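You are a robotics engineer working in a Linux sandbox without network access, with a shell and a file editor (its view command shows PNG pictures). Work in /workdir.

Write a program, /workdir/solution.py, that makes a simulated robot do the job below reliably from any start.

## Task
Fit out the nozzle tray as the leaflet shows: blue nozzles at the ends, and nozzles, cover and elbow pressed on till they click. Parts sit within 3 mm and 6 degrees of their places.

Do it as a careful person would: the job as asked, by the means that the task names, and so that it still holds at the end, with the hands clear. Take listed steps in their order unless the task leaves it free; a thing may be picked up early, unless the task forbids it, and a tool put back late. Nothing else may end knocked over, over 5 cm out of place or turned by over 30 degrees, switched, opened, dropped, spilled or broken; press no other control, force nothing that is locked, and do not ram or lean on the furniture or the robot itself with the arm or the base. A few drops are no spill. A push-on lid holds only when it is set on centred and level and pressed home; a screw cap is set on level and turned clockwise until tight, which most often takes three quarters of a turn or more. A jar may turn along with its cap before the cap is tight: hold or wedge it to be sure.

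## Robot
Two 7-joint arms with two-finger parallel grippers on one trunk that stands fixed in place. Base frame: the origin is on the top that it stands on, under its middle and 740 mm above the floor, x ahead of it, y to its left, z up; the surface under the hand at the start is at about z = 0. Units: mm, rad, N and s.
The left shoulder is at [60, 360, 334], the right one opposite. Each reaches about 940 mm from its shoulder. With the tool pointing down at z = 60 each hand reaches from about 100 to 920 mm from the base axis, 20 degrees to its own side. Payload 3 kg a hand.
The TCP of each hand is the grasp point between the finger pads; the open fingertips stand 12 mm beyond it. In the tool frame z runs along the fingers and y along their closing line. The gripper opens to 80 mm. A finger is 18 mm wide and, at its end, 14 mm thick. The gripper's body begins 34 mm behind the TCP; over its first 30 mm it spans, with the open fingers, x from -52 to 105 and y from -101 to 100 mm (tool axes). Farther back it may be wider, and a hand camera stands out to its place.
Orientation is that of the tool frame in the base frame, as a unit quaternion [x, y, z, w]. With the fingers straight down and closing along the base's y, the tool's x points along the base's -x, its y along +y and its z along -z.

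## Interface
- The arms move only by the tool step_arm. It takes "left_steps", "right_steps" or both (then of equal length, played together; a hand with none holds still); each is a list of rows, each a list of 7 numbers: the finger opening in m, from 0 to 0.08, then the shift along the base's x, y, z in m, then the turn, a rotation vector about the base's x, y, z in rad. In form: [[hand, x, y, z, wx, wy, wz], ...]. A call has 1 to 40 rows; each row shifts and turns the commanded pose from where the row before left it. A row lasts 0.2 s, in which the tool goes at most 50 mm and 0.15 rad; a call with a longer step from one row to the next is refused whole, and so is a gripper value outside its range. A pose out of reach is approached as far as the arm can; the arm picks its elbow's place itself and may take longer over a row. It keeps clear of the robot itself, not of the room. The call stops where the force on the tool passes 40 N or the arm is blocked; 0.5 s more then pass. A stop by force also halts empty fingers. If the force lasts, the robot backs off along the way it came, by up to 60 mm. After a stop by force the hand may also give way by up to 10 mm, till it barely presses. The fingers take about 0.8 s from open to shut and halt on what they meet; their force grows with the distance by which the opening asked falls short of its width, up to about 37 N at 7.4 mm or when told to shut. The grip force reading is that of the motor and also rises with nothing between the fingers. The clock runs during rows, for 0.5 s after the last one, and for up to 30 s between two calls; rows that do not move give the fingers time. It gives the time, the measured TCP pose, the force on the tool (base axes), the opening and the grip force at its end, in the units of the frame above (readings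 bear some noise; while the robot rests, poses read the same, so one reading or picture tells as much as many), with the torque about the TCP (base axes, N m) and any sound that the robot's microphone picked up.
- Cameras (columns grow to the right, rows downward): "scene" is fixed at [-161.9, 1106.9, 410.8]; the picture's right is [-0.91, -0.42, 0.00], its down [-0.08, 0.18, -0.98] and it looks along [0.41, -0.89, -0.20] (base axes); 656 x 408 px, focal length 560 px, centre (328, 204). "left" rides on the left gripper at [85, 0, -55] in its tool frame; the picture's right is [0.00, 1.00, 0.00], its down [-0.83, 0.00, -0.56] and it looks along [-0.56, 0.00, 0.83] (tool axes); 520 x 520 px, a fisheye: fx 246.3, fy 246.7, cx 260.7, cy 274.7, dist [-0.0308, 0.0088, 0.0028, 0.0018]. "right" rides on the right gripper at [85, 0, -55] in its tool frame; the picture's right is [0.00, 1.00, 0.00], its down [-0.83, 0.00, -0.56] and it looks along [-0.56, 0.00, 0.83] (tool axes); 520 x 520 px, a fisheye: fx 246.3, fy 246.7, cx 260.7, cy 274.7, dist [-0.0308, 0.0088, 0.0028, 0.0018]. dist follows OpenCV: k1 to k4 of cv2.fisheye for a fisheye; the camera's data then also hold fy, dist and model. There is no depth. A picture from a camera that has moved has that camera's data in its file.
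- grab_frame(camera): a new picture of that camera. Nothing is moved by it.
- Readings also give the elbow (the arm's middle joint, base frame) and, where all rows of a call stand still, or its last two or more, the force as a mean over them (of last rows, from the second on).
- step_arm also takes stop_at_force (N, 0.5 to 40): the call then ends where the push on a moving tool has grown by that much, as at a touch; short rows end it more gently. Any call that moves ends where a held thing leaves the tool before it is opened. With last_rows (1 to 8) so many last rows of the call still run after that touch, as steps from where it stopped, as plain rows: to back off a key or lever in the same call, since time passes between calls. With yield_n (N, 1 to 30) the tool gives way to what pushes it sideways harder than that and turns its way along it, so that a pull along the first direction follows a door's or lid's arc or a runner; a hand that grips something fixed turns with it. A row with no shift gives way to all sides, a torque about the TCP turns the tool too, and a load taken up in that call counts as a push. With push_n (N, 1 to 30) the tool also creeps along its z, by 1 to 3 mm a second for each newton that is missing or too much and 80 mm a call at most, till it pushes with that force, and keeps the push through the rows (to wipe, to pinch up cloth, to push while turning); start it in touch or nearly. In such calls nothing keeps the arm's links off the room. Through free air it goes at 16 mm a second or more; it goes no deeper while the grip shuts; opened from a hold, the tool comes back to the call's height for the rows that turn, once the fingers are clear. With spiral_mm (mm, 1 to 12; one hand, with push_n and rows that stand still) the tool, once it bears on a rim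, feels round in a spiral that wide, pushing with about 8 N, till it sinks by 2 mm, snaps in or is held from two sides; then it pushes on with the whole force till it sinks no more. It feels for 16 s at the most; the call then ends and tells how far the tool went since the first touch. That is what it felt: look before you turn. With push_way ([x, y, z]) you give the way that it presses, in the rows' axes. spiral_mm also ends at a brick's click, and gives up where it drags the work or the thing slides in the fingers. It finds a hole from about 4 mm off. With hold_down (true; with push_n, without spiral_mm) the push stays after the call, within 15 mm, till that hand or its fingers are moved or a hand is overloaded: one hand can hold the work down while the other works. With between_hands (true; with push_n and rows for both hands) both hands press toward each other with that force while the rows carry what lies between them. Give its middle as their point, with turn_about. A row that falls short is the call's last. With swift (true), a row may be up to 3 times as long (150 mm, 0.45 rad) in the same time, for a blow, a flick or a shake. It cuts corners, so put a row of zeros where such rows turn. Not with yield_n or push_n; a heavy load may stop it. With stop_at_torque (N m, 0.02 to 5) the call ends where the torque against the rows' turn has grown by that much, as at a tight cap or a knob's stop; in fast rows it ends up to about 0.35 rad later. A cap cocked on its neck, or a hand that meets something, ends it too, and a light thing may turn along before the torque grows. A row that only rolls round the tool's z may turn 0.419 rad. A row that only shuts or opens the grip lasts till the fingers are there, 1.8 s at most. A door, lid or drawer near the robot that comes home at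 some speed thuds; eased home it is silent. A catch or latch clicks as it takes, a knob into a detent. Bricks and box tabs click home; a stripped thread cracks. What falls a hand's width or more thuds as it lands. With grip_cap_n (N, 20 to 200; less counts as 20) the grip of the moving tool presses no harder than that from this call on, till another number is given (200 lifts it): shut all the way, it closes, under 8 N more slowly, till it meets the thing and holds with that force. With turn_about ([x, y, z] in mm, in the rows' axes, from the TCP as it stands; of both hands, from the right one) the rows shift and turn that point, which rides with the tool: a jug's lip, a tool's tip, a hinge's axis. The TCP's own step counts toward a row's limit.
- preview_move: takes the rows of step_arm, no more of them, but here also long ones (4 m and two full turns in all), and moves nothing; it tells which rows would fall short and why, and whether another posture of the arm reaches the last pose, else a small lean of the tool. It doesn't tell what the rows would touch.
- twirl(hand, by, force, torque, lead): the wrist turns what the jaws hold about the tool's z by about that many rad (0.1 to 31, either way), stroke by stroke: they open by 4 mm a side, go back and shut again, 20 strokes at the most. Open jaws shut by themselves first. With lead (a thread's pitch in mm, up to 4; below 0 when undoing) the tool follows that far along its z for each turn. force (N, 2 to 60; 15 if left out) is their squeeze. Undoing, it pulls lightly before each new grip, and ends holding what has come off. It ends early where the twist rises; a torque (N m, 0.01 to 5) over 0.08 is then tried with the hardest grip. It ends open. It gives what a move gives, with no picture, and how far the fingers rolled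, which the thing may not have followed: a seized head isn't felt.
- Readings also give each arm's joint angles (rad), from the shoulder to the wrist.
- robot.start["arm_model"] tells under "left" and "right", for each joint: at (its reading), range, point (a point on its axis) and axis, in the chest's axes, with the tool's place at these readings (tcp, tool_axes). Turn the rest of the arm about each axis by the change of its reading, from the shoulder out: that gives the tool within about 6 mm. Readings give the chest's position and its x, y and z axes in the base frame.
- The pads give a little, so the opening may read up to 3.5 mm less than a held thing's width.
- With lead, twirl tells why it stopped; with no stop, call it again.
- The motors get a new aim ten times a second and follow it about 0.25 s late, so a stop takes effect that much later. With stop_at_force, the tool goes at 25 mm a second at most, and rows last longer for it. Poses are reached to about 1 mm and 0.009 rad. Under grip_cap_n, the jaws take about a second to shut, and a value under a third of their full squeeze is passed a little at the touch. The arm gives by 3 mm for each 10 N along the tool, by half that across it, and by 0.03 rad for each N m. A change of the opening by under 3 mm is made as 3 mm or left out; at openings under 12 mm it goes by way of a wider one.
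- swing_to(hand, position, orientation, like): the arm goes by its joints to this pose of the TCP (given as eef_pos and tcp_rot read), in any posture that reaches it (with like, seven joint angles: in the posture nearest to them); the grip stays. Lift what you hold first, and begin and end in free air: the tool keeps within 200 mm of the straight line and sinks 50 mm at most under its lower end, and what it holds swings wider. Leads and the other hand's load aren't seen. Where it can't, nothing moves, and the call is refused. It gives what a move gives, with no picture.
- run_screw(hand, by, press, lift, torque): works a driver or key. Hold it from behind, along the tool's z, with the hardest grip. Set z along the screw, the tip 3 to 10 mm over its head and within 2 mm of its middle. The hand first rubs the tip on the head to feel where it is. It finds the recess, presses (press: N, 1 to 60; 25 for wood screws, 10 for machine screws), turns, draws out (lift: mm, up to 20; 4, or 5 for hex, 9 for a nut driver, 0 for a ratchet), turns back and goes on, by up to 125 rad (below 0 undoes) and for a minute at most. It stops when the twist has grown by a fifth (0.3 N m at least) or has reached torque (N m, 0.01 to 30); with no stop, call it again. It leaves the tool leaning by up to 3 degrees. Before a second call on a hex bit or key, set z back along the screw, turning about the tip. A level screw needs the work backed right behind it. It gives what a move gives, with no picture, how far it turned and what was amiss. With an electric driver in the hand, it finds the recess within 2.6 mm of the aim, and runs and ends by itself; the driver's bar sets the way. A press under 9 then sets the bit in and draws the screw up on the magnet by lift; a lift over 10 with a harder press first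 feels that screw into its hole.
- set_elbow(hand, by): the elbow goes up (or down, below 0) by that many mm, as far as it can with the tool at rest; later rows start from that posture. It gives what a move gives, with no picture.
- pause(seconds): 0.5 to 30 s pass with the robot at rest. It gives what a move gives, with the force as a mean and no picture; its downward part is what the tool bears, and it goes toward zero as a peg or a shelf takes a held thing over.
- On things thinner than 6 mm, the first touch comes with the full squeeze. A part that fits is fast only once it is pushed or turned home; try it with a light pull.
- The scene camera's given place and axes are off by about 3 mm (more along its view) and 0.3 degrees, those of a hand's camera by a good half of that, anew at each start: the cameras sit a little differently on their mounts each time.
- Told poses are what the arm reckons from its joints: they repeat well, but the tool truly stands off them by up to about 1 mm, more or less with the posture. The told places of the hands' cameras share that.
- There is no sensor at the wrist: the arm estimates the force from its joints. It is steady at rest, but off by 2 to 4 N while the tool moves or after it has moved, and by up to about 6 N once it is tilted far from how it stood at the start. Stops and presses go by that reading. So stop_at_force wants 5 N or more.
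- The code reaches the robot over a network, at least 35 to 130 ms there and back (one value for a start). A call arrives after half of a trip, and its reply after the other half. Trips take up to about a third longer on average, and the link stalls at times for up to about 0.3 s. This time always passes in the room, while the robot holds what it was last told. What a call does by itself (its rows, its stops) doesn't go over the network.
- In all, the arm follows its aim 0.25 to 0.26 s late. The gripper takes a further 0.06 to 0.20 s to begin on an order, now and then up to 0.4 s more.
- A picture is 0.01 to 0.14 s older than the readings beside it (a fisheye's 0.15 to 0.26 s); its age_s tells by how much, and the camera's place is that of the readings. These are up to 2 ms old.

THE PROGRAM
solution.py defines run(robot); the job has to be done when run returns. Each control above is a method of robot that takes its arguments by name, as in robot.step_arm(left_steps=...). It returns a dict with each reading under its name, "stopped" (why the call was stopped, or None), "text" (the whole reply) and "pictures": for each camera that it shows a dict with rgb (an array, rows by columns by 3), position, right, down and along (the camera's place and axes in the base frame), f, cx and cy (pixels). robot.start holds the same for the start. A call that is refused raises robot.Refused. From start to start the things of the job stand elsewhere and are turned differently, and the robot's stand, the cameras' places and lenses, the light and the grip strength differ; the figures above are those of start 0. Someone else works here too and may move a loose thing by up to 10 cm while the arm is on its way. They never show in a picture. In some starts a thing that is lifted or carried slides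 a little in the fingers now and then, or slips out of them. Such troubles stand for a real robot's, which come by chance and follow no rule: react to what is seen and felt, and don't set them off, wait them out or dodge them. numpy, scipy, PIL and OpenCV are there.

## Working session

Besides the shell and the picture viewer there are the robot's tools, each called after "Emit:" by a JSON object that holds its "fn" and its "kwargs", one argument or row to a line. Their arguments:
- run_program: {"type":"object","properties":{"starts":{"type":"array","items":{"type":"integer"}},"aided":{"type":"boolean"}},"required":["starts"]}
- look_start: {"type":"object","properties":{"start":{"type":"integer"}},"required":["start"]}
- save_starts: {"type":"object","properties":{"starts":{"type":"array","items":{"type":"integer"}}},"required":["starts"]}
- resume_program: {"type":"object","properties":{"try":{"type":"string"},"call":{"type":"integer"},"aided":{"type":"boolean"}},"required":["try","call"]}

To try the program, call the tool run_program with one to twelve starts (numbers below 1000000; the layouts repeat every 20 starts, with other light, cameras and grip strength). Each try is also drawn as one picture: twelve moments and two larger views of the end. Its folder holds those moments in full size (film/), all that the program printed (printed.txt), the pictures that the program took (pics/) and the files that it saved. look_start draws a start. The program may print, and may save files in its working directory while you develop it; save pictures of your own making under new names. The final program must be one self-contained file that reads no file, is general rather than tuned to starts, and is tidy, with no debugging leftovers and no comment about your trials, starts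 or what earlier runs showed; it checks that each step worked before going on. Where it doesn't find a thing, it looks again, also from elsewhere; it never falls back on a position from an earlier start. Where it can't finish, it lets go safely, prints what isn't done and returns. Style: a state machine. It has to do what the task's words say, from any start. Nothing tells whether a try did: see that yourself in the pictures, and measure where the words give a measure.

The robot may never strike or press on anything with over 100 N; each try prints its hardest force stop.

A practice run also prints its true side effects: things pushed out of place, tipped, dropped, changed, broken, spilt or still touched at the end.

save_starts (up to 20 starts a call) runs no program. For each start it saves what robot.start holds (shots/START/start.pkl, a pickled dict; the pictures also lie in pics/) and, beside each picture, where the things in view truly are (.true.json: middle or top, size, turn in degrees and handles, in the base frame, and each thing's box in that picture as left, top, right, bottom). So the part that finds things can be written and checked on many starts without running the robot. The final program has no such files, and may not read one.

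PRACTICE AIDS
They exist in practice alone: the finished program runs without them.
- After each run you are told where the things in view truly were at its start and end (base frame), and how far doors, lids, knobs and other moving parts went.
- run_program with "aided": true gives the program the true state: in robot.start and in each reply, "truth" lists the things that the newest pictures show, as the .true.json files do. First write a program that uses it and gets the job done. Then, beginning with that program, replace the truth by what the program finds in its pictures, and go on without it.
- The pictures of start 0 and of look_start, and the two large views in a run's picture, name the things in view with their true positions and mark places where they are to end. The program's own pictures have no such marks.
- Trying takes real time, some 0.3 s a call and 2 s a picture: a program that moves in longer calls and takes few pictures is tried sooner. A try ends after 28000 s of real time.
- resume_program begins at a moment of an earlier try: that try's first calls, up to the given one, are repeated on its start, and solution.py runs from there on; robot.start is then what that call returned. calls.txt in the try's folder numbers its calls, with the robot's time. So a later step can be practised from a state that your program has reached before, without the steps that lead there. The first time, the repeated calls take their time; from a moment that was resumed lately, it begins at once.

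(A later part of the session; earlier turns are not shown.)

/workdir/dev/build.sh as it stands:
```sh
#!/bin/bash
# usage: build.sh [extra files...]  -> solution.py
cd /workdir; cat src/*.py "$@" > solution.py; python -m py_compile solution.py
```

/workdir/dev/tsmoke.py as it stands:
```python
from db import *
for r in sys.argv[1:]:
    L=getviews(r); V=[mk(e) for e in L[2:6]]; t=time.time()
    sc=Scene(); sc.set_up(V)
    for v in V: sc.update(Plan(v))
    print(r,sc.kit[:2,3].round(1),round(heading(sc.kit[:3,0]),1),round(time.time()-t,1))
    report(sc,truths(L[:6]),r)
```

```bash
cd /workdir; cut -c1-130 runs/063_start74/trace.txt | grep -v "yaw -\?90 lean [04]" | sed 's/joints //' | head -90; grep -c "!!" runs/063_start74/trace.txt; grep took runs/063_start74/trace.txt | tr -d '\n'
```

```text
   left [330. 600. 430.] yaw -0 lean 0 [-0.4 -0.7 -0.3  2.4 -0.2  1.4 -0.6]
   right [ 330. -600.  430.] yaw 0 lean 0 [ 0.1 -0.8 -0.6  2.4 -0.4  1.5 -0.3]
-- left 0 back
   swing right [ 0.1 -0.8 -0.6  2.4 -0.4  1.5 -0.3] -> [-1.3  1.1  2.1  2.5 -0.6  0.7  1.1] err [ 0.1 -0.3  0.1]
   took 5.7
   right [410.  11. 175.] yaw -0 lean 45 [-0.7  0.8  1.2  2.6 -0.8 -0.   1. ]
   right [410.  27. 158.] yaw -0 lean 45 [-0.6  0.8  1.1  2.6 -0.8 -0.1  1.1]
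   right [410. -29. 215.] yaw -0 lean 45 [-1.   0.9  1.4  2.7 -0.9  0.1  1.1]
   right [410. -29. 430.] yaw -0 lean 0 [-1.1  0.6  2.1  2.1 -0.5  1.4  1.2]
   swing right [-1.1  0.6  2.1  2.1 -0.5  1.4  1.2] -> [ 0.7 -0.3  0.1  2.1  0.   1.3  0.7] err [-0.1 -0.6 -0.5]
   right [ 330. -600.  430.] yaw 0 lean 0 [ 0.3 -0.9 -0.7  2.4 -0.5  1.6 -0.2]
-- left 0 fit
   swing left [-0.1 -0.4  0.7  2.1  0.3  1.3 -1.1] -> [ 0.7 -0.3  0.   2.2  0.   1.3 -0.9] err [ 0.2 -0.3 -0.4]
   swing right [ 0.3 -0.9 -0.7  2.4 -0.5  1.6 -0.2] -> [-1.3  1.1  2.1  2.5 -0.6  0.7  1.1] err [-0.2 -0.2  0.3]
   took 5.7
   right [410.  11. 177.] yaw -0 lean 45 [-0.7  0.8  1.2  2.6 -0.8 -0.   1.1]
   right [410.  28. 160.] yaw -0 lean 45 [-0.6  0.8  1.1  2.5 -0.8 -0.1  1.1]
   swing left [ 0.1 -0.5  0.4  2.2  0.2  1.3 -1.1] -> [ 0.6 -0.4 -0.   2.3 -0.   1.3 -1. ] err [-0.2  0.2  0.3]
   left [330. 600. 430.] yaw -0 lean 0 [-0.1 -0.7 -0.5  2.4 -0.3  1.4 -0.4]
   right [410.  28. 160.] yaw -0 lean 0 [-0.3  0.5  1.1  2.3 -0.6  0.8  1.3]
   right [ 330. -600.  430.] yaw 0 lean 0 [-0.7 -0.6 -0.   2.4 -0.   1.4 -0.7]
-- left 1 back
   swing right [-0.7 -0.6 -0.   2.4 -0.   1.4 -0.7] -> [-1.6  0.7  2.3  2.5  0.1  0.6 -2.5] err [-0.3 -0.3 -0.3]
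   took 5.6
   right [410.  10. 176.] yaw -180 lean 45 [-0.7  0.7  1.4  2.6  0.2 -0.1 -2.9]
   right [410.  27. 159.] yaw -180 lean 45 [-0.6  0.7  1.3  2.6  0.2 -0.1 -2.9]
   right [410. -29. 215.] yaw -180 lean 45 [-1.1  0.7  1.6  2.7  0.2  0.1 -2.9]
   right [410. -29. 430.] yaw -180 lean 0 [-1.6  0.3  2.5  2.1 -0.2  1.3 -2.2]
   swing right [-1.6  0.3  2.5  2.1 -0.2  1.3 -2.2] -> [ 0.7 -0.3  0.   2.1  0.   1.3 -2.4] err [-0.2 -0.2 -0.2]
   right [ 330. -600.  430.] yaw 0 lean 0 [-0.4 -0.7 -0.3  2.4 -0.2  1.4 -0.6]
-- left 1 fit
   swing left [ 0.3 -0.3  0.4  2.2  0.1  1.3 -1. ] -> [ 0.7 -0.3  0.   2.2  0.   1.3 -0.9] err [-0.2  0.5  0.1]
   swing right [-0.4 -0.7 -0.3  2.4 -0.2  1.4 -0.6] -> [-1.6  0.7  2.3  2.5  0.1  0.6 -2.5] err [-0.1  0.2 -0.1]
   took 5.3
   right [410.  11. 176.] yaw 180 lean 45 [-0.7  0.7  1.4  2.6  0.2 -0.1 -2.9]
   right [410.  28. 159.] yaw 180 lean 45 [-0.6  0.8  1.3  2.6  0.2 -0.1 -2.9]
   swing left [ 0.1 -0.5  0.4  2.2  0.2  1.3 -1.1] -> [ 0.6 -0.4 -0.   2.3 -0.   1.3 -1. ] err [ 0.1 -0.3 -0.1]
   left [330. 600. 430.] yaw -0 lean 0 [-0.1 -0.7 -0.5  2.4 -0.3  1.4 -0.4]
   right [410.  28. 159.] yaw 180 lean 0 [ 0.2  0.2  0.6  2.3 -0.2  0.6 -2.1]
   right [ 330. -600.  430.] yaw 0 lean 0 [-0.3 -0.7 -0.3  2.4 -0.2  1.4 -0.5]
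-- right 0 back
   swing left [-0.1 -0.7 -0.5  2.4 -0.3  1.4 -0.4] -> [-1.6  0.7  2.3  2.5  0.1  0.6 -2.5] err [ 0.3 -0.3 -0.4]
   took 5.4
   left [411. -10. 175.] yaw 180 lean 45 [-0.7  0.7  1.4  2.6  0.2 -0.1 -2.9]
   left [411. -27. 158.] yaw 180 lean 45 [-0.6  0.8  1.3  2.6  0.2 -0.1 -2.9]
   left [411.  29. 215.] yaw 180 lean 45 [-1.1  0.7  1.6  2.7  0.2  0.1 -2.9]
   left [411.  29. 430.] yaw -180 lean 0 [-1.6  0.3  2.5  2.1 -0.2  1.3 -2.2]
   swing left [-1.6  0.3  2.5  2.1 -0.2  1.3 -2.2] -> [ 0.7 -0.2  0.   2.1  0.   1.3 -2.4] err [ 0.1 -0.3 -0.1]
   left [330. 600. 430.] yaw -0 lean 0 [-0.4 -0.7 -0.3  2.4 -0.2  1.4 -0.6]
-- right 0 fit
   swing right [ 0.  -0.4  0.6  2.2  0.2  1.3 -1.1] -> [ 0.7 -0.3  0.   2.2  0.   1.3 -0.9] err [ 0.2  0.3 -0.1]
   swing left [-0.4 -0.7 -0.3  2.4 -0.2  1.4 -0.6] -> [-1.6  0.7  2.3  2.5  0.1  0.6 -2.5] err [-0.2 -0.1 -0.1]
   took 5.2
   left [410. -10. 176.] yaw 180 lean 45 [-0.7  0.7  1.4  2.6  0.2 -0.1 -2.9]
   left [410. -27. 159.] yaw 180 lean 45 [-0.6  0.8  1.3  2.6  0.2 -0.1 -2.9]
   swing right [ 0.1 -0.5  0.4  2.2  0.2  1.3 -1.1] -> [ 0.6 -0.4  0.   2.3  0.   1.3 -1. ] err [-0.2  0.2 -0.4]
   right [ 330. -600.  430.] yaw 0 lean 0 [-0.2 -0.7 -0.4  2.4 -0.3  1.4 -0.4]
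   left [410. -28. 159.] yaw 180 lean 0 [ 0.2  0.2  0.6  2.3 -0.2  0.7 -2.1]
   left [250.  98. 100.] yaw -120 lean 0 [ 0.3 -0.1  0.7  3.   0.3  0.3 -1.3]
   left [330. 600. 430.] yaw -0 lean 0 [-0.8 -0.6  0.   2.4  0.   1.4 -0.8]
-- right 1 back
   swing left [-0.8 -0.6  0.1  2.4  0.   1.4 -0.8] -> [-1.3  1.1  2.1  2.5 -0.6  0.7  1.1] err [-0.4  0.3 -0.1]
   took 7.7
   left [410. -10. 176.] yaw -0 lean 45 [-0.7  0.8  1.2  2.6 -0.8 -0.   1. ]
   left [410. -27. 159.] yaw -0 lean 45 [-0.6  0.8  1.1  2.5 -0.8 -0.1  1.1]
   left [409.  29. 216.] yaw -0 lean 45 [-1.1  0.9  1.4  2.7 -0.8  0.2  1. ]
   left [410.  30. 430.] yaw -0 lean 0 [-1.1  0.6  2.1  2.1 -0.5  1.4  1.2]
   swing left [-1.1  0.6  2.1  2.1 -0.5  1.4  1.2] -> [ 0.7 -0.3  0.1  2.1  0.   1.3  0.7] err [ 0.  -0.  -0.1]
   left [330. 600. 430.] yaw -0 lean 0 [ 0.3 -0.9 -0.7  2.4 -0.5  1.5 -0.2]
-- right 1 fit
   swing right [ 0.3 -0.3  0.4  2.2  0.1  1.3 -1. ] -> [ 0.7 -0.3  0.   2.2  0.   1.3 -0.9] err [ 0.2  0.2 -0.3]
   swing left [ 0.3 -0.9 -0.7  2.4 -0.5  1.5 -0.2] -> [-1.3  1.1  2.1  2.5 -0.6  0.7  1.1] err [-0.6 -0.6  0.5]
   took 6.0
   left [410. -10. 176.] yaw -0 lean 45 [-0.8  0.8  1.2  2.6 -0.8 -0.   1.1]
   left [410. -27. 159.] yaw -0 lean 45 [-0.6  0.8  1.1  2.5 -0.8 -0.1  1.1]
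   swing right [ 0.1 -0.5  0.4  2.2  0.2  1.3 -1.1] -> [ 0.6 -0.4  0.   2.3 -0.   1.3 -1. ] err [ 0.3  0.4 -0. ]
   right [ 330. -600.  430.] yaw 0 lean 0 [-0.2 -0.7 -0.4  2.4 -0.3  1.4 -0.4]
   left [410. -28. 159.] yaw -0 lean 0 [-0.3  0.5  1.1  2.3 -0.6  0.8  1.3]
   left [250. -91. 100.] yaw -35 lean 0 [ 0.4  0.4  0.8  2.4 -0.5  0.5  0.9]
   left [330. 600. 430.] yaw -0 lean 0 [-0.5 -0.6 -0.2  2.4 -0.1  1.4 -0.6]
-- left 0 back
   swing right [-0.2 -0.7 -0.4  2.4 -0.3  1.4 -0.4] -> [-1.3  1.1  2.1  2.5 -0.6  0.7  1.1] err [ 0.5 -0.3 -0.1]
   took 6.0
   right [410.  10. 175.] yaw 0 lean 45 [-0.7  0.8  1.2  2.6 -0.9 -0.   1.1]
   right [410.  27. 158.] yaw 0 lean 45 [-0.6  0.8  1.1  2.5 -0.8 -0.1  1.1]
   right [410. -30. 214.] yaw 0 lean 45 [-1.   0.9  1.4  2.7 -0.8  0.1  1. ]
   right [410. -30. 430.] yaw 0 lean 0 [-1.1  0.6  2.1  2.1 -0.5  1.4  1.2]
   swing right [-1.1  0.6  2.1  2.1 -0.5  1.4  1.2] -> [ 0.7 -0.3  0.   2.1  0.   1.3  0.7] err [-0.7  0.   0.2]
   right [ 330. -600.  430.] yaw 0 lean 0 [ 0.3 -0.9 -0.7  2.4 -0.5  1.5 -0.2]
-- left 0 fit
0
   took 5.7   took 5.7   took 5.6   took 5.3   took 5.4   took 5.2   took 7.7   took 6.0   took 6.0   took 5.9   took 5.5   took 5.0   took 5.6   took 5.6   took 4.6   took 7.0
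```

```bash
cd /workdir; dev/build.sh dev/trace.py; cd dev; python tsmoke.py 062_start74 | tail -5; cat audit.py
```

```text
062_start74 [250.3 -12.2] -89.8 32.2
062_start74 FALSE cone [ 335. -193.   23.] 0.90; FALSE elbow [ 370. -312.   21.] 0.82; FALSE cover [ 441. -204.   21.] 0.89; FALSE white nozzle [352.  20.  20.] 0.82; FALSE white nozzle [528. 149.   8.] 0.55; FALSE white nozzle [527. -53.   8.] 0.51; FALSE liner [441. 178.  29.] 0.82; FALSE blue nozzle [310. 273.  20.] 0.86; FALSE blue nozzle [361.  45.  20.] 0.80; FALSE white nozzle [386. 236.  20.] 0.88; FALSE white nozzle [340. 166.  28.] 0.84; FALSE white nozzle [365. 289.  20.] 0.81
import sys,glob,re
for pat in sys.argv[1:]:
  for d in sorted(glob.glob(f'/workdir/runs/{pat}*')):
    T=open(d+'/trace.txt').read(); n=lambda s:T.count(s)
    chk=[(float(m[0]),float(m[1].split()[2])) for m in re.findall(r'fit check \S+ sup (\S+) at \[.*?\] d \[\s*(.*?)\]',T)]
    F=max(abs(float(x.split(',')[2])) for x in re.findall(r' F \[(.*?)\]',T))
    print(d.split('/')[-1],f"snap {n(' snap')} minchk {min(c[0] for c in chk):.2f} dz {max(abs(c[1]) for c in chk):.1f} Fz {F:.0f}",' '.join(f"{k} {n('== '+k)}" for k in 'hand_over lay_down wring rake reseat search recover'.split() if n('== '+k)), 'thud'*n('thud'))
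```

Emit:
{"fn": "run_program", "kwargs": {
  "starts": [94,80,81,82,83,84,85,86,87,88,89,93]
}}

```text
start 94: the program did not end by itself; ended at 33 s after 10 calls; force stops 0; side effects: none; picture: runs/064_start94/film.png
truly, at the start (base frame, mm): tray liner middle [440.0, 180.0, 30.0], turned -90.0 degrees; splash cone middle [334.0, -192.0, 23.0], turned -27.0 degrees; white drip nozzle middle [367.0, 291.0, 20.0], turned -142.0 degrees; white drip nozzle middle [387.0, 238.0, 20.0], turned -118.0 degrees; blue drip nozzle middle [311.0, 276.0, 20.0], turned -121.0 degrees; white drip nozzle middle [340.0, 168.0, 28.0], turned -90.0 degrees; white drip nozzle middle [353.0, 22.0, 20.0], turned 45.0 degrees; blue drip nozzle middle [360.0, 47.0, 20.0], turned -161.0 degrees; tray cover middle [440.0, -200.0, 25.0], turned -90.0 degrees; feed elbow middle [368.0, -310.0, 20.0], turned -116.0 degrees; tray leaflet middle [618.0, -9.0, 133.0], turned -91.0 degrees; tray kit board middle [335.0, -10.0, 16.0], turned -90.0 degrees; nozzle tray middle [250.0, -10.0, 35.0], turned -90.0 degrees
truly, at the end (base frame, mm): tray liner middle [440.0, 180.0, 30.0], turned -90.0 degrees; splash cone middle [334.0, -192.0, 23.0], turned -27.0 degrees; white drip nozzle middle [367.0, 291.0, 20.0], turned -142.0 degrees; white drip nozzle middle [387.0, 238.0, 20.0], turned -118.0 degrees; blue drip nozzle middle [311.0, 276.0, 20.0], turned -121.0 degrees; white drip nozzle middle [340.0, 168.0, 28.0], turned -90.0 degrees; white drip nozzle middle [353.0, 22.0, 20.0], turned 45.0 degrees; blue drip nozzle middle [360.0, 47.0, 20.0], turned -161.0 degrees; tray cover middle [440.0, -200.0, 25.0], turned -90.0 degrees; feed elbow middle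 [368.0, -310.0, 20.0], turned -116.0 degrees; tray kit board middle [335.0, -10.0, 16.0], turned -90.0 degrees; nozzle tray middle [250.0, -10.0, 35.0], turned -90.0 degrees; tray leaflet middle [618.0, -9.0, 133.0], turned -91.0 degrees

start 80: the program did not end by itself; ended at 17 s after 10 calls; force stops 0; side effects: none; picture: runs/064_start80/film.png
truly, at the start (base frame, mm): tray liner middle [440.0, 80.0, 30.0], turned -90.0 degrees; splash cone middle [332.0, -154.0, 23.0], turned 41.0 degrees; white drip nozzle middle [351.0, 245.0, 20.0], turned 82.0 degrees; white drip nozzle middle [312.0, 99.0, 20.0], turned -26.0 degrees; blue drip nozzle middle [371.0, 178.0, 20.0], turned 35.0 degrees; white drip nozzle middle [340.0, 68.0, 28.0], turned -90.0 degrees; white drip nozzle middle [360.0, -76.0, 20.0], turned 59.0 degrees; blue drip nozzle middle [385.0, -7.0, 20.0], turned 105.0 degrees; tray cover middle [440.0, -300.0, 25.0], turned -90.0 degrees; feed elbow middle [331.0, -387.0, 20.0], turned -18.0 degrees; tray leaflet middle [624.0, -110.0, 133.0], turned -91.0 degrees; tray kit board middle [335.0, -110.0, 16.0], turned -90.0 degrees; nozzle tray middle [250.0, -110.0, 35.0], turned -90.0 degrees
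truly, at the end (base frame, mm): tray liner middle [440.0, 80.0, 30.0], turned -90.0 degrees; splash cone middle [332.0, -154.0, 23.0], turned 41.0 degrees; white drip nozzle middle [351.0, 245.0, 20.0], turned 82.0 degrees; white drip nozzle middle [312.0, 99.0, 20.0], turned -26.0 degrees; blue drip nozzle middle [371.0, 178.0, 20.0], turned 35.0 degrees; white drip nozzle middle [340.0, 68.0, 28.0], turned -90.0 degrees; white drip nozzle middle [360.0, -76.0, 20.0], turned 59.0 degrees; blue drip nozzle middle [385.0, -7.0, 20.0], turned 105.0 degrees; tray cover middle [440.0, -300.0, 25.0], turned -90.0 degrees; feed elbow middle [331.0, -387.0, 20.0], turned -18.0 degrees; tray kit board middle [335.0, -110.0, 16.0], turned -90.0 degrees; nozzle tray middle [250.0, -110.0, 35.0], turned -90.0 degrees

start 81: the program ran to its end; ended at 1374 s after 593 calls; force stops 0; side effects: none; picture: runs/064_start81/film.png
truly, at the start (base frame, mm): tray liner middle [440.0, 80.0, 30.0], turned -90.0 degrees; splash cone middle [509.0, -21.0, 14.0], turned 89.0 degrees; white drip nozzle middle [355.0, 237.0, 20.0], turned -169.0 degrees; white drip nozzle middle [311.0, 107.0, 20.0], turned 161.0 degrees; blue drip nozzle middle [378.0, 186.0, 20.0], turned 62.0 degrees; white drip nozzle middle [340.0, 68.0, 28.0], turned -90.0 degrees; white drip nozzle middle [388.0, -19.0, 20.0], turned 44.0 degrees; blue drip nozzle middle [366.0, 34.0, 20.0], turned -17.0 degrees; tray cover middle [440.0, -300.0, 25.0], turned -90.0 degrees; feed elbow middle [372.0, -398.0, 20.0], turned 97.0 degrees; tray leaflet middle [620.0, -110.0, 133.0], turned -90.0 degrees; tray kit board middle [335.0, -110.0, 16.0], turned -90.0 degrees
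truly, at the end (base frame, mm): tray cover middle [251.0, -110.0, 65.0], turned -90.0 degrees; feed elbow middle [251.0, -120.0, 83.0], turned -90.0 degrees
white nozzle: the right arm was halted: stopped in row 5 (right hand): the held thing left the tool; the commanded pose is now the measured one
blue nozzle: the right arm was halted: stopped in row 17 (right hand): the held thing left the tool; the commanded pose is now the measured one
elbow: the right arm was halted: stopped in row 12 (right hand): the held thing left the tool; the commanded pose is now the measured one
The tray is fitted out.

start 82: the program ran to its end; ended at 1238 s after 464 calls; force stops 0; side effects: none; picture: runs/064_start82/film.png
truly, at the start (base frame, mm): tray liner middle [440.0, 80.0, 30.0], turned -90.0 degrees; splash cone middle [328.0, -245.0, 23.0], turned 41.0 degrees; white drip nozzle middle [310.0, 205.0, 20.0], turned -131.0 degrees; white drip nozzle middle [340.0, 112.0, 28.0], turned -90.0 degrees; blue drip nozzle middle [340.0, 156.0, 28.0], turned -90.0 degrees; white drip nozzle middle [379.0, 16.0, 20.0], turned -117.0 degrees; white drip nozzle middle [338.0, -94.0, 20.0], turned -26.0 degrees; blue drip nozzle middle [375.0, -34.0, 20.0], turned 82.0 degrees; tray cover middle [440.0, -300.0, 25.0], turned -90.0 degrees; feed elbow middle [335.0, -350.0, 31.0], turned -90.0 degrees; tray leaflet middle [618.0, -85.0, 133.0], turned -91.0 degrees
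truly, at the end (base frame, mm): tray cover middle [251.0, -111.0, 65.0], turned -90.0 degrees; feed elbow middle [251.0, -121.0, 83.0], turned -90.0 degrees
white nozzle: it is not under the hand
cone: the left arm was halted: stopped in row 4 (left hand): the held thing left the tool; the commanded pose is now the measured one
The tray is fitted out.

start 83: the program ran to its end; ended at 1179 s after 433 calls; force stops 0; side effects: none; picture: runs/064_start83/film.png
truly, at the start (base frame, mm): tray liner middle [440.0, 80.0, 30.0], turned -90.0 degrees; splash cone middle [330.0, -259.0, 23.0], turned -105.0 degrees; white drip nozzle middle [367.0, 232.0, 20.0], turned -21.0 degrees; white drip nozzle middle [340.0, 112.0, 28.0], turned -90.0 degrees; blue drip nozzle middle [340.0, 156.0, 28.0], turned -90.0 degrees; white drip nozzle middle [367.0, 69.0, 20.0], turned 160.0 degrees; white drip nozzle middle [340.0, -20.0, 28.0], turned -90.0 degrees; blue drip nozzle middle [340.0, 24.0, 28.0], turned -90.0 degrees; tray cover middle [468.0, -248.0, 25.0], turned -87.0 degrees; feed elbow middle [390.0, -420.0, 20.0], turned -85.0 degrees; tray leaflet middle [623.0, -105.0, 133.0], turned -89.0 degrees; tray kit board middle [335.0, -110.0, 16.0], turned -90.0 degrees
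truly, at the end (base frame, mm): tray cover middle [250.0, -111.0, 65.0], turned -90.0 degrees; feed elbow middle [250.0, -121.0, 83.0], turned -90.0 degrees
The tray is fitted out.

start 84: the program ran to its end; ended at 1337 s after 511 calls; force stops 0; side effects: none; picture: runs/064_start84/film.png
truly, at the start (base frame, mm): tray liner middle [440.0, 80.0, 30.0], turned -90.0 degrees; splash cone middle [344.0, -275.0, 23.0], turned -73.0 degrees; white drip nozzle middle [318.0, 254.0, 20.0], turned 25.0 degrees; white drip nozzle middle [370.0, 122.0, 20.0], turned 78.0 degrees; blue drip nozzle middle [340.0, 156.0, 28.0], turned -90.0 degrees; white drip nozzle middle [385.0, 90.0, 20.0], turned -6.0 degrees; white drip nozzle middle [331.0, -63.0, 20.0], turned 86.0 degrees; blue drip nozzle middle [340.0, 24.0, 28.0], turned -90.0 degrees; tray cover middle [442.0, -246.0, 25.0], turned -94.0 degrees; feed elbow middle [373.0, -333.0, 20.0], turned -71.0 degrees; tray leaflet middle [612.0, -103.0, 133.0], turned -90.0 degrees; tray kit board middle [335.0, -110.0, 16.0], turned -90.0 degrees; nozzle tray middle [250.0, -110.0, 35.0], turned -90.0 degrees
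truly, at the end (base frame, mm): tray cover middle [251.0, -110.0, 65.0], turned -90.0 degrees; feed elbow middle [250.0, -120.0, 83.0], turned -94.0 degrees
white nozzle: the left arm was halted: stopped in row 7 (left hand): the held thing left the tool; the commanded pose is now the measured one
white nozzle: it is not under the hand
blue nozzle: it has met something 15 mm above its seat
The tray is fitted out.

start 85: the program ran to its end; ended at 1478 s after 568 calls; force stops 0; side effects: none; picture: runs/064_start85/film.png
truly, at the start (base frame, mm): tray liner middle [440.0, 80.0, 30.0], turned -90.0 degrees; splash cone middle [375.0, -191.0, 23.0], turned 151.0 degrees; white drip nozzle middle [340.0, 200.0, 28.0], turned -90.0 degrees; white drip nozzle middle [340.0, 112.0, 28.0], turned -90.0 degrees; blue drip nozzle middle [311.0, 153.0, 20.0], turned -114.0 degrees; white drip nozzle middle [377.0, 56.0, 20.0], turned 145.0 degrees; white drip nozzle middle [366.0, -45.0, 20.0], turned -143.0 degrees; blue drip nozzle middle [381.0, -5.0, 20.0], turned -73.0 degrees; tray cover middle [440.0, -300.0, 25.0], turned -90.0 degrees; feed elbow middle [362.0, -434.0, 20.0], turned -114.0 degrees; tray leaflet middle [622.0, -52.0, 133.0], turned -93.0 degrees; tray kit board middle [335.0, -110.0, 16.0], turned -90.0 degrees; nozzle tray middle [250.0, -110.0, 35.0], turned -90.0 degrees
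truly, at the end (base frame, mm): tray cover middle [251.0, -111.0, 65.0], turned -90.0 degrees; feed elbow middle [251.0, -121.0, 83.0], turned -88.0 degrees
blue nozzle: the left arm was halted: stopped in row 5 (left hand): the held thing left the tool; the commanded pose is now the measured one
elbow: the left arm was halted: stopped in row 7 (left hand): the held thing left the tool; the commanded pose is now the measured one
The tray is fitted out.

start 86: the program ran to its end; ended at 1215 s after 459 calls; force stops 0; side effects: none; picture: runs/064_start86/film.png
truly, at the start (base frame, mm): tray liner middle [440.0, 180.0, 30.0], turned -90.0 degrees; splash cone middle [347.0, -31.0, 23.0], turned 52.0 degrees; white drip nozzle middle [375.0, 290.0, 20.0], turned 22.0 degrees; white drip nozzle middle [318.0, 212.0, 20.0], turned 91.0 degrees; blue drip nozzle middle [340.0, 256.0, 28.0], turned -90.0 degrees; white drip nozzle middle [391.0, 171.0, 20.0], turned 29.0 degrees; white drip nozzle middle [376.0, 99.0, 20.0], turned -149.0 degrees; blue drip nozzle middle [340.0, 124.0, 28.0], turned -90.0 degrees; tray cover middle [440.0, -200.0, 25.0], turned -90.0 degrees; feed elbow middle [348.0, -272.0, 20.0], turned 68.0 degrees; tray leaflet middle [616.0, 11.0, 133.0], turned -92.0 degrees; tray kit board middle [335.0, -10.0, 16.0], turned -90.0 degrees
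truly, at the end (base frame, mm): tray cover middle [251.0, -10.0, 65.0], turned -90.0 degrees; feed elbow middle [251.0, -20.0, 83.0], turned -90.0 degrees
The tray is fitted out.

start 87: the program ran to its end; ended at 1736 s after 601 calls; force stops 0; side effects: none; picture: runs/064_start87/film.png
truly, at the start (base frame, mm): tray liner middle [440.0, 80.0, 30.0], turned -90.0 degrees; splash cone middle [381.0, -78.0, 23.0], turned 85.0 degrees; white drip nozzle middle [270.0, 377.0, 8.0], turned -42.0 degrees; white drip nozzle middle [310.0, 133.0, 20.0], turned 96.0 degrees; blue drip nozzle middle [385.0, 167.0, 20.0], turned 31.0 degrees; white drip nozzle middle [386.0, 40.0, 20.0], turned 169.0 degrees; white drip nozzle middle [364.0, -22.0, 20.0], turned 7.0 degrees; blue drip nozzle middle [364.0, 10.0, 20.0], turned 147.0 degrees; tray cover middle [464.0, -300.0, 25.0], turned -94.0 degrees; feed elbow middle [326.0, -376.0, 20.0], turned 81.0 degrees; tray leaflet middle [626.0, -123.0, 133.0], turned -89.0 degrees; tray kit board middle [335.0, -110.0, 16.0], turned -90.0 degrees
truly, at the end (base frame, mm): tray cover middle [251.0, -111.0, 65.0], turned -90.0 degrees; feed elbow middle [251.0, -121.0, 83.0], turned -90.0 degrees
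white nozzle: the left arm was halted: stopped in row 7 (left hand): the held thing left the tool; the commanded pose is now the measured one
white nozzle: the fingers closed to 0.0 mm, not on 14 mm
blue nozzle: the right arm was halted: stopped in row 3 (right hand): the held thing left the tool; the commanded pose is now the measured one
The tray is fitted out.

start 88: the program ran to its end; ended at 920 s after 445 calls; force stops 0; side effects: none; picture: runs/064_start88/film.png
truly, at the start (base frame, mm): tray liner middle [440.0, 80.0, 30.0], turned -90.0 degrees; splash cone middle [383.0, -116.0, 23.0], turned 125.0 degrees; white drip nozzle middle [386.0, 304.0, 8.0], turned -48.0 degrees; white drip nozzle middle [381.0, 115.0, 20.0], turned 117.0 degrees; blue drip nozzle middle [340.0, 156.0, 28.0], turned -90.0 degrees; white drip nozzle middle [340.0, 68.0, 28.0], turned -90.0 degrees; white drip nozzle middle [340.0, -20.0, 28.0], turned -90.0 degrees; blue drip nozzle middle [380.0, 44.0, 20.0], turned -135.0 degrees; tray cover middle [440.0, -300.0, 25.0], turned -90.0 degrees; feed elbow middle [368.0, -325.0, 20.0], turned -82.0 degrees; tray leaflet middle [625.0, -105.0, 133.0], turned -89.0 degrees; tray kit board middle [335.0, -110.0, 16.0], turned -90.0 degrees; nozzle tray middle [250.0, -110.0, 35.0], turned -90.0 degrees
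truly, at the end (base frame, mm): tray cover middle [250.0, -110.0, 65.0], turned -90.0 degrees; feed elbow middle [250.0, -120.0, 83.0], turned -90.0 degrees
The tray is fitted out.

start 89: the program ran to its end; ended at 1144 s after 433 calls; force stops 0; side effects: none; picture: runs/064_start89/film.png
truly, at the start (base frame, mm): tray liner middle [440.0, 180.0, 30.0], turned -90.0 degrees; splash cone middle [381.0, -1.0, 23.0], turned 32.0 degrees; white drip nozzle middle [363.0, 277.0, 20.0], turned 152.0 degrees; white drip nozzle middle [340.0, 212.0, 28.0], turned -90.0 degrees; blue drip nozzle middle [370.0, 243.0, 20.0], turned -44.0 degrees; white drip nozzle middle [340.0, 168.0, 28.0], turned -90.0 degrees; white drip nozzle middle [373.0, 92.0, 20.0], turned -81.0 degrees; blue drip nozzle middle [340.0, 124.0, 28.0], turned -90.0 degrees; tray cover middle [440.0, -200.0, 25.0], turned -90.0 degrees; feed elbow middle [365.0, -262.0, 20.0], turned -124.0 degrees; tray leaflet middle [621.0, -19.0, 133.0], turned -92.0 degrees; tray kit board middle [335.0, -10.0, 16.0], turned -90.0 degrees
truly, at the end (base frame, mm): tray cover middle [251.0, -10.0, 65.0], turned -90.0 degrees; feed elbow middle [251.0, -20.0, 83.0], turned -90.0 degrees
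white nozzle: it has slipped out of the fingers
The tray is fitted out.

start 93: the program did not end by itself; ended at 17 s after 10 calls; force stops 0; side effects: none; picture: runs/064_start93/film.png
truly, at the start (base frame, mm): tray liner middle [440.0, -20.0, 30.0], turned -90.0 degrees; splash cone middle [386.0, -234.0, 23.0], turned 12.0 degrees; white drip nozzle middle [389.0, 133.0, 20.0], turned 0.0 degrees; white drip nozzle middle [379.0, 28.0, 20.0], turned 176.0 degrees; blue drip nozzle middle [340.0, 56.0, 28.0], turned -90.0 degrees; white drip nozzle middle [340.0, -32.0, 28.0], turned -90.0 degrees; white drip nozzle middle [351.0, -189.0, 20.0], turned 174.0 degrees; blue drip nozzle middle [375.0, -52.0, 20.0], turned -115.0 degrees; tray cover middle [469.0, -339.0, 25.0], turned 93.0 degrees; feed elbow middle [355.0, -470.0, 20.0], turned -158.0 degrees; tray leaflet middle [630.0, -206.0, 133.0], turned -89.0 degrees; tray kit board middle [335.0, -210.0, 16.0], turned -90.0 degrees; nozzle tray middle [250.0, -210.0, 35.0], turned -90.0 degrees
truly, at the end (base frame, mm): tray liner middle [440.0, -20.0, 30.0], turned -90.0 degrees; splash cone middle [386.0, -234.0, 23.0], turned 12.0 degrees; white drip nozzle middle [389.0, 133.0, 20.0], turned 0.0 degrees; white drip nozzle middle [379.0, 28.0, 20.0], turned 176.0 degrees; blue drip nozzle middle [340.0, 56.0, 28.0], turned -90.0 degrees; white drip nozzle middle [340.0, -32.0, 28.0], turned -90.0 degrees; white drip nozzle middle [351.0, -189.0, 20.0], turned 174.0 degrees; blue drip nozzle middle [375.0, -52.0, 20.0], turned -115.0 degrees; tray cover middle [469.0, -339.0, 25.0], turned 93.0 degrees; feed elbow middle [355.0, -470.0, 20.0], turned -158.0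 degrees
```

```bash
cd /workdir; for s in 94 80 93; do echo "== $s"; ls -la --time-style=full-iso runs/064_start$s | cut -c25-; cat runs/064_start$s/printed.txt | tail -20; tail -4 runs/064_start$s/trace.txt; tail -3 runs/064_start$s/calls.txt; done; nproc; free -m; df -h /workdir /tmp; ps aux --sort=-%cpu | head -8; cat /sys/fs/cgroup/memory.max /sys/fs/cgroup/memory.events /sys/fs/cgroup/cpu.max 2>/dev/null; du -sh runs
```

```text
== 94

nt    4096 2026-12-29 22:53:01.013407767 +0000 .
nt    4096 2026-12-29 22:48:50.209395777 +0000 ..
nt     183 1970-01-01 00:00:00.000000000 +0000 calls.txt
nt    4096 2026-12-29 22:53:00.849407759 +0000 film
nt 1040439 1970-01-01 00:00:00.000000000 +0000 film.png
nt    4096 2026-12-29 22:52:39.589950398 +0000 pics
nt       0 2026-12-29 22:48:48.697395705 +0000 printed.txt
nt    7898 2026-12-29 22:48:52.281978394 +0000 snaps.txt
nt  103529 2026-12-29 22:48:48.369186253 +0000 solution.py
nt     945 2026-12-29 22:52:39.673406747 +0000 trace.txt
   joints left [370.  40. 230.] yaw 0 lean 0 [ 0.2 -0.2  0.6  2.5  0.2  0.8  0.7]
   view 4 left survey tool [369.5  40.4 230.8] aimerr [-0.4  0.2  0.6]
   joints left [370. 270. 230.] yaw -0 lean 0 [ 0.1 -0.6  0.2  2.9  0.2  0.8  0.2]
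   view 5 left survey tool [370.3 269.7 230.9] aimerr [ 0.3 -0.2  0.4]
8 13.3 s grab_frame
9 32.5 s step_arm
10 32.6 s grab_frame
== 80

nt   4096 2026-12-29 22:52:43.101406911 +0000 .
nt   4096 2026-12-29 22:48:50.209395777 +0000 ..
nt    184 1970-01-01 00:00:00.000000000 +0000 calls.txt
nt   4096 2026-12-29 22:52:43.041406908 +0000 film
nt 911956 1970-01-01 00:00:00.000000000 +0000 film.png
nt   4096 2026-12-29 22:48:58.546576179 +0000 pics
nt      0 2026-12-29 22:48:41.657395368 +0000 printed.txt
nt   7906 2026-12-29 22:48:42.853447294 +0000 snaps.txt
nt 103529 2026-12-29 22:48:41.324033115 +0000 solution.py
nt    948 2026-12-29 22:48:58.649396181 +0000 trace.txt
   joints left [370.  40. 230.] yaw 0 lean 0 [ 0.2 -0.2  0.6  2.5  0.1  0.8  0.7]
   view 4 left survey tool [370.3  39.7 231. ] aimerr [ 0.  -0.2  0.5]
   joints left [370. 270. 230.] yaw -0 lean 0 [ 0.1 -0.6  0.2  2.9  0.2  0.8  0.2]
   view 5 left survey tool [369.8 270.3 229.9] aimerr [-0.1  0.2 -0.1]
8 14.0 s grab_frame
9 16.4 s step_arm
10 16.5 s grab_frame
== 93

nt    4096 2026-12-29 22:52:34.377406494 +0000 .
nt    4096 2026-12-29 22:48:50.209395777 +0000 ..
nt     184 1970-01-01 00:00:00.000000000 +0000 calls.txt
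nt    4096 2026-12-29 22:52:34.293406490 +0000 film
nt 1027141 1970-01-01 00:00:00.000000000 +0000 film.png
nt    4096 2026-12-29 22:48:56.289326715 +0000 pics
nt       0 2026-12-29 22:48:39.921395285 +0000 printed.txt
nt    7922 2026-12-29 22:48:40.487791179 +0000 snaps.txt
nt  103529 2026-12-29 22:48:39.638486203 +0000 solution.py
nt     948 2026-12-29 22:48:56.393396073 +0000 trace.txt
   joints left [370.  40. 230.] yaw 0 lean 0 [ 0.4 -0.2  0.4  2.5  0.1  0.8  0.7]
   view 4 left survey tool [370.7  39.7 230.3] aimerr [ 0.6 -0.3  0.1]
   joints left [370. 270. 230.] yaw -0 lean 0 [ 0.2 -0.6  0.1  2.9  0.   0.8  0.3]
   view 5 left survey tool [370.4 269.4 230.5] aimerr [ 0.2 -0.4  0.4]
8 14.9 s grab_frame
9 17.3 s step_arm
10 17.4 s grab_frame
2
               total        used        free      shared  buff/cache   available
Mem:            3984         291        3746          13         140        3692
Swap:              0           0           0
Filesystem      Size  Used Avail Use% Mounted on
/dev/vda        252G   10G   72G  13% /
/dev/vda        252G   10G   72G  13% /
USER       PID %CPU %MEM    VSZ   RSS TTY      STAT START   TIME COMMAND
root     16104  0.5  0.0      0     0 ?        I    22:52   0:20 [kdamond.0]
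root         1  0.3  0.3  67680 14952 ?        S<Ll 00:36   4:56 /process_api --firecracker-init --addr 0.0.0.0:2024 --max-ws-buffer-size 32768 --block-local-connections --log-vsock-port 5002 --control-vsock-port 5001 --listen-vsock-port 2024 --tcp-readiness-only --auth-required
root     28088  0.0  0.0      0     0 ?        I    23:29   0:00 [kworker/0:3-virtio_vsock]
root        51  0.0  0.0      0     0 ?        S    00:36   0:29 [kswapd0]
root        15  0.0  0.0      0     0 ?        I    00:36   0:12 [rcu_preempt]
root     10911  0.0  0.0      0     0 ?        I    23:37   0:00 [kworker/1:0-events]
7.7G	runs
```

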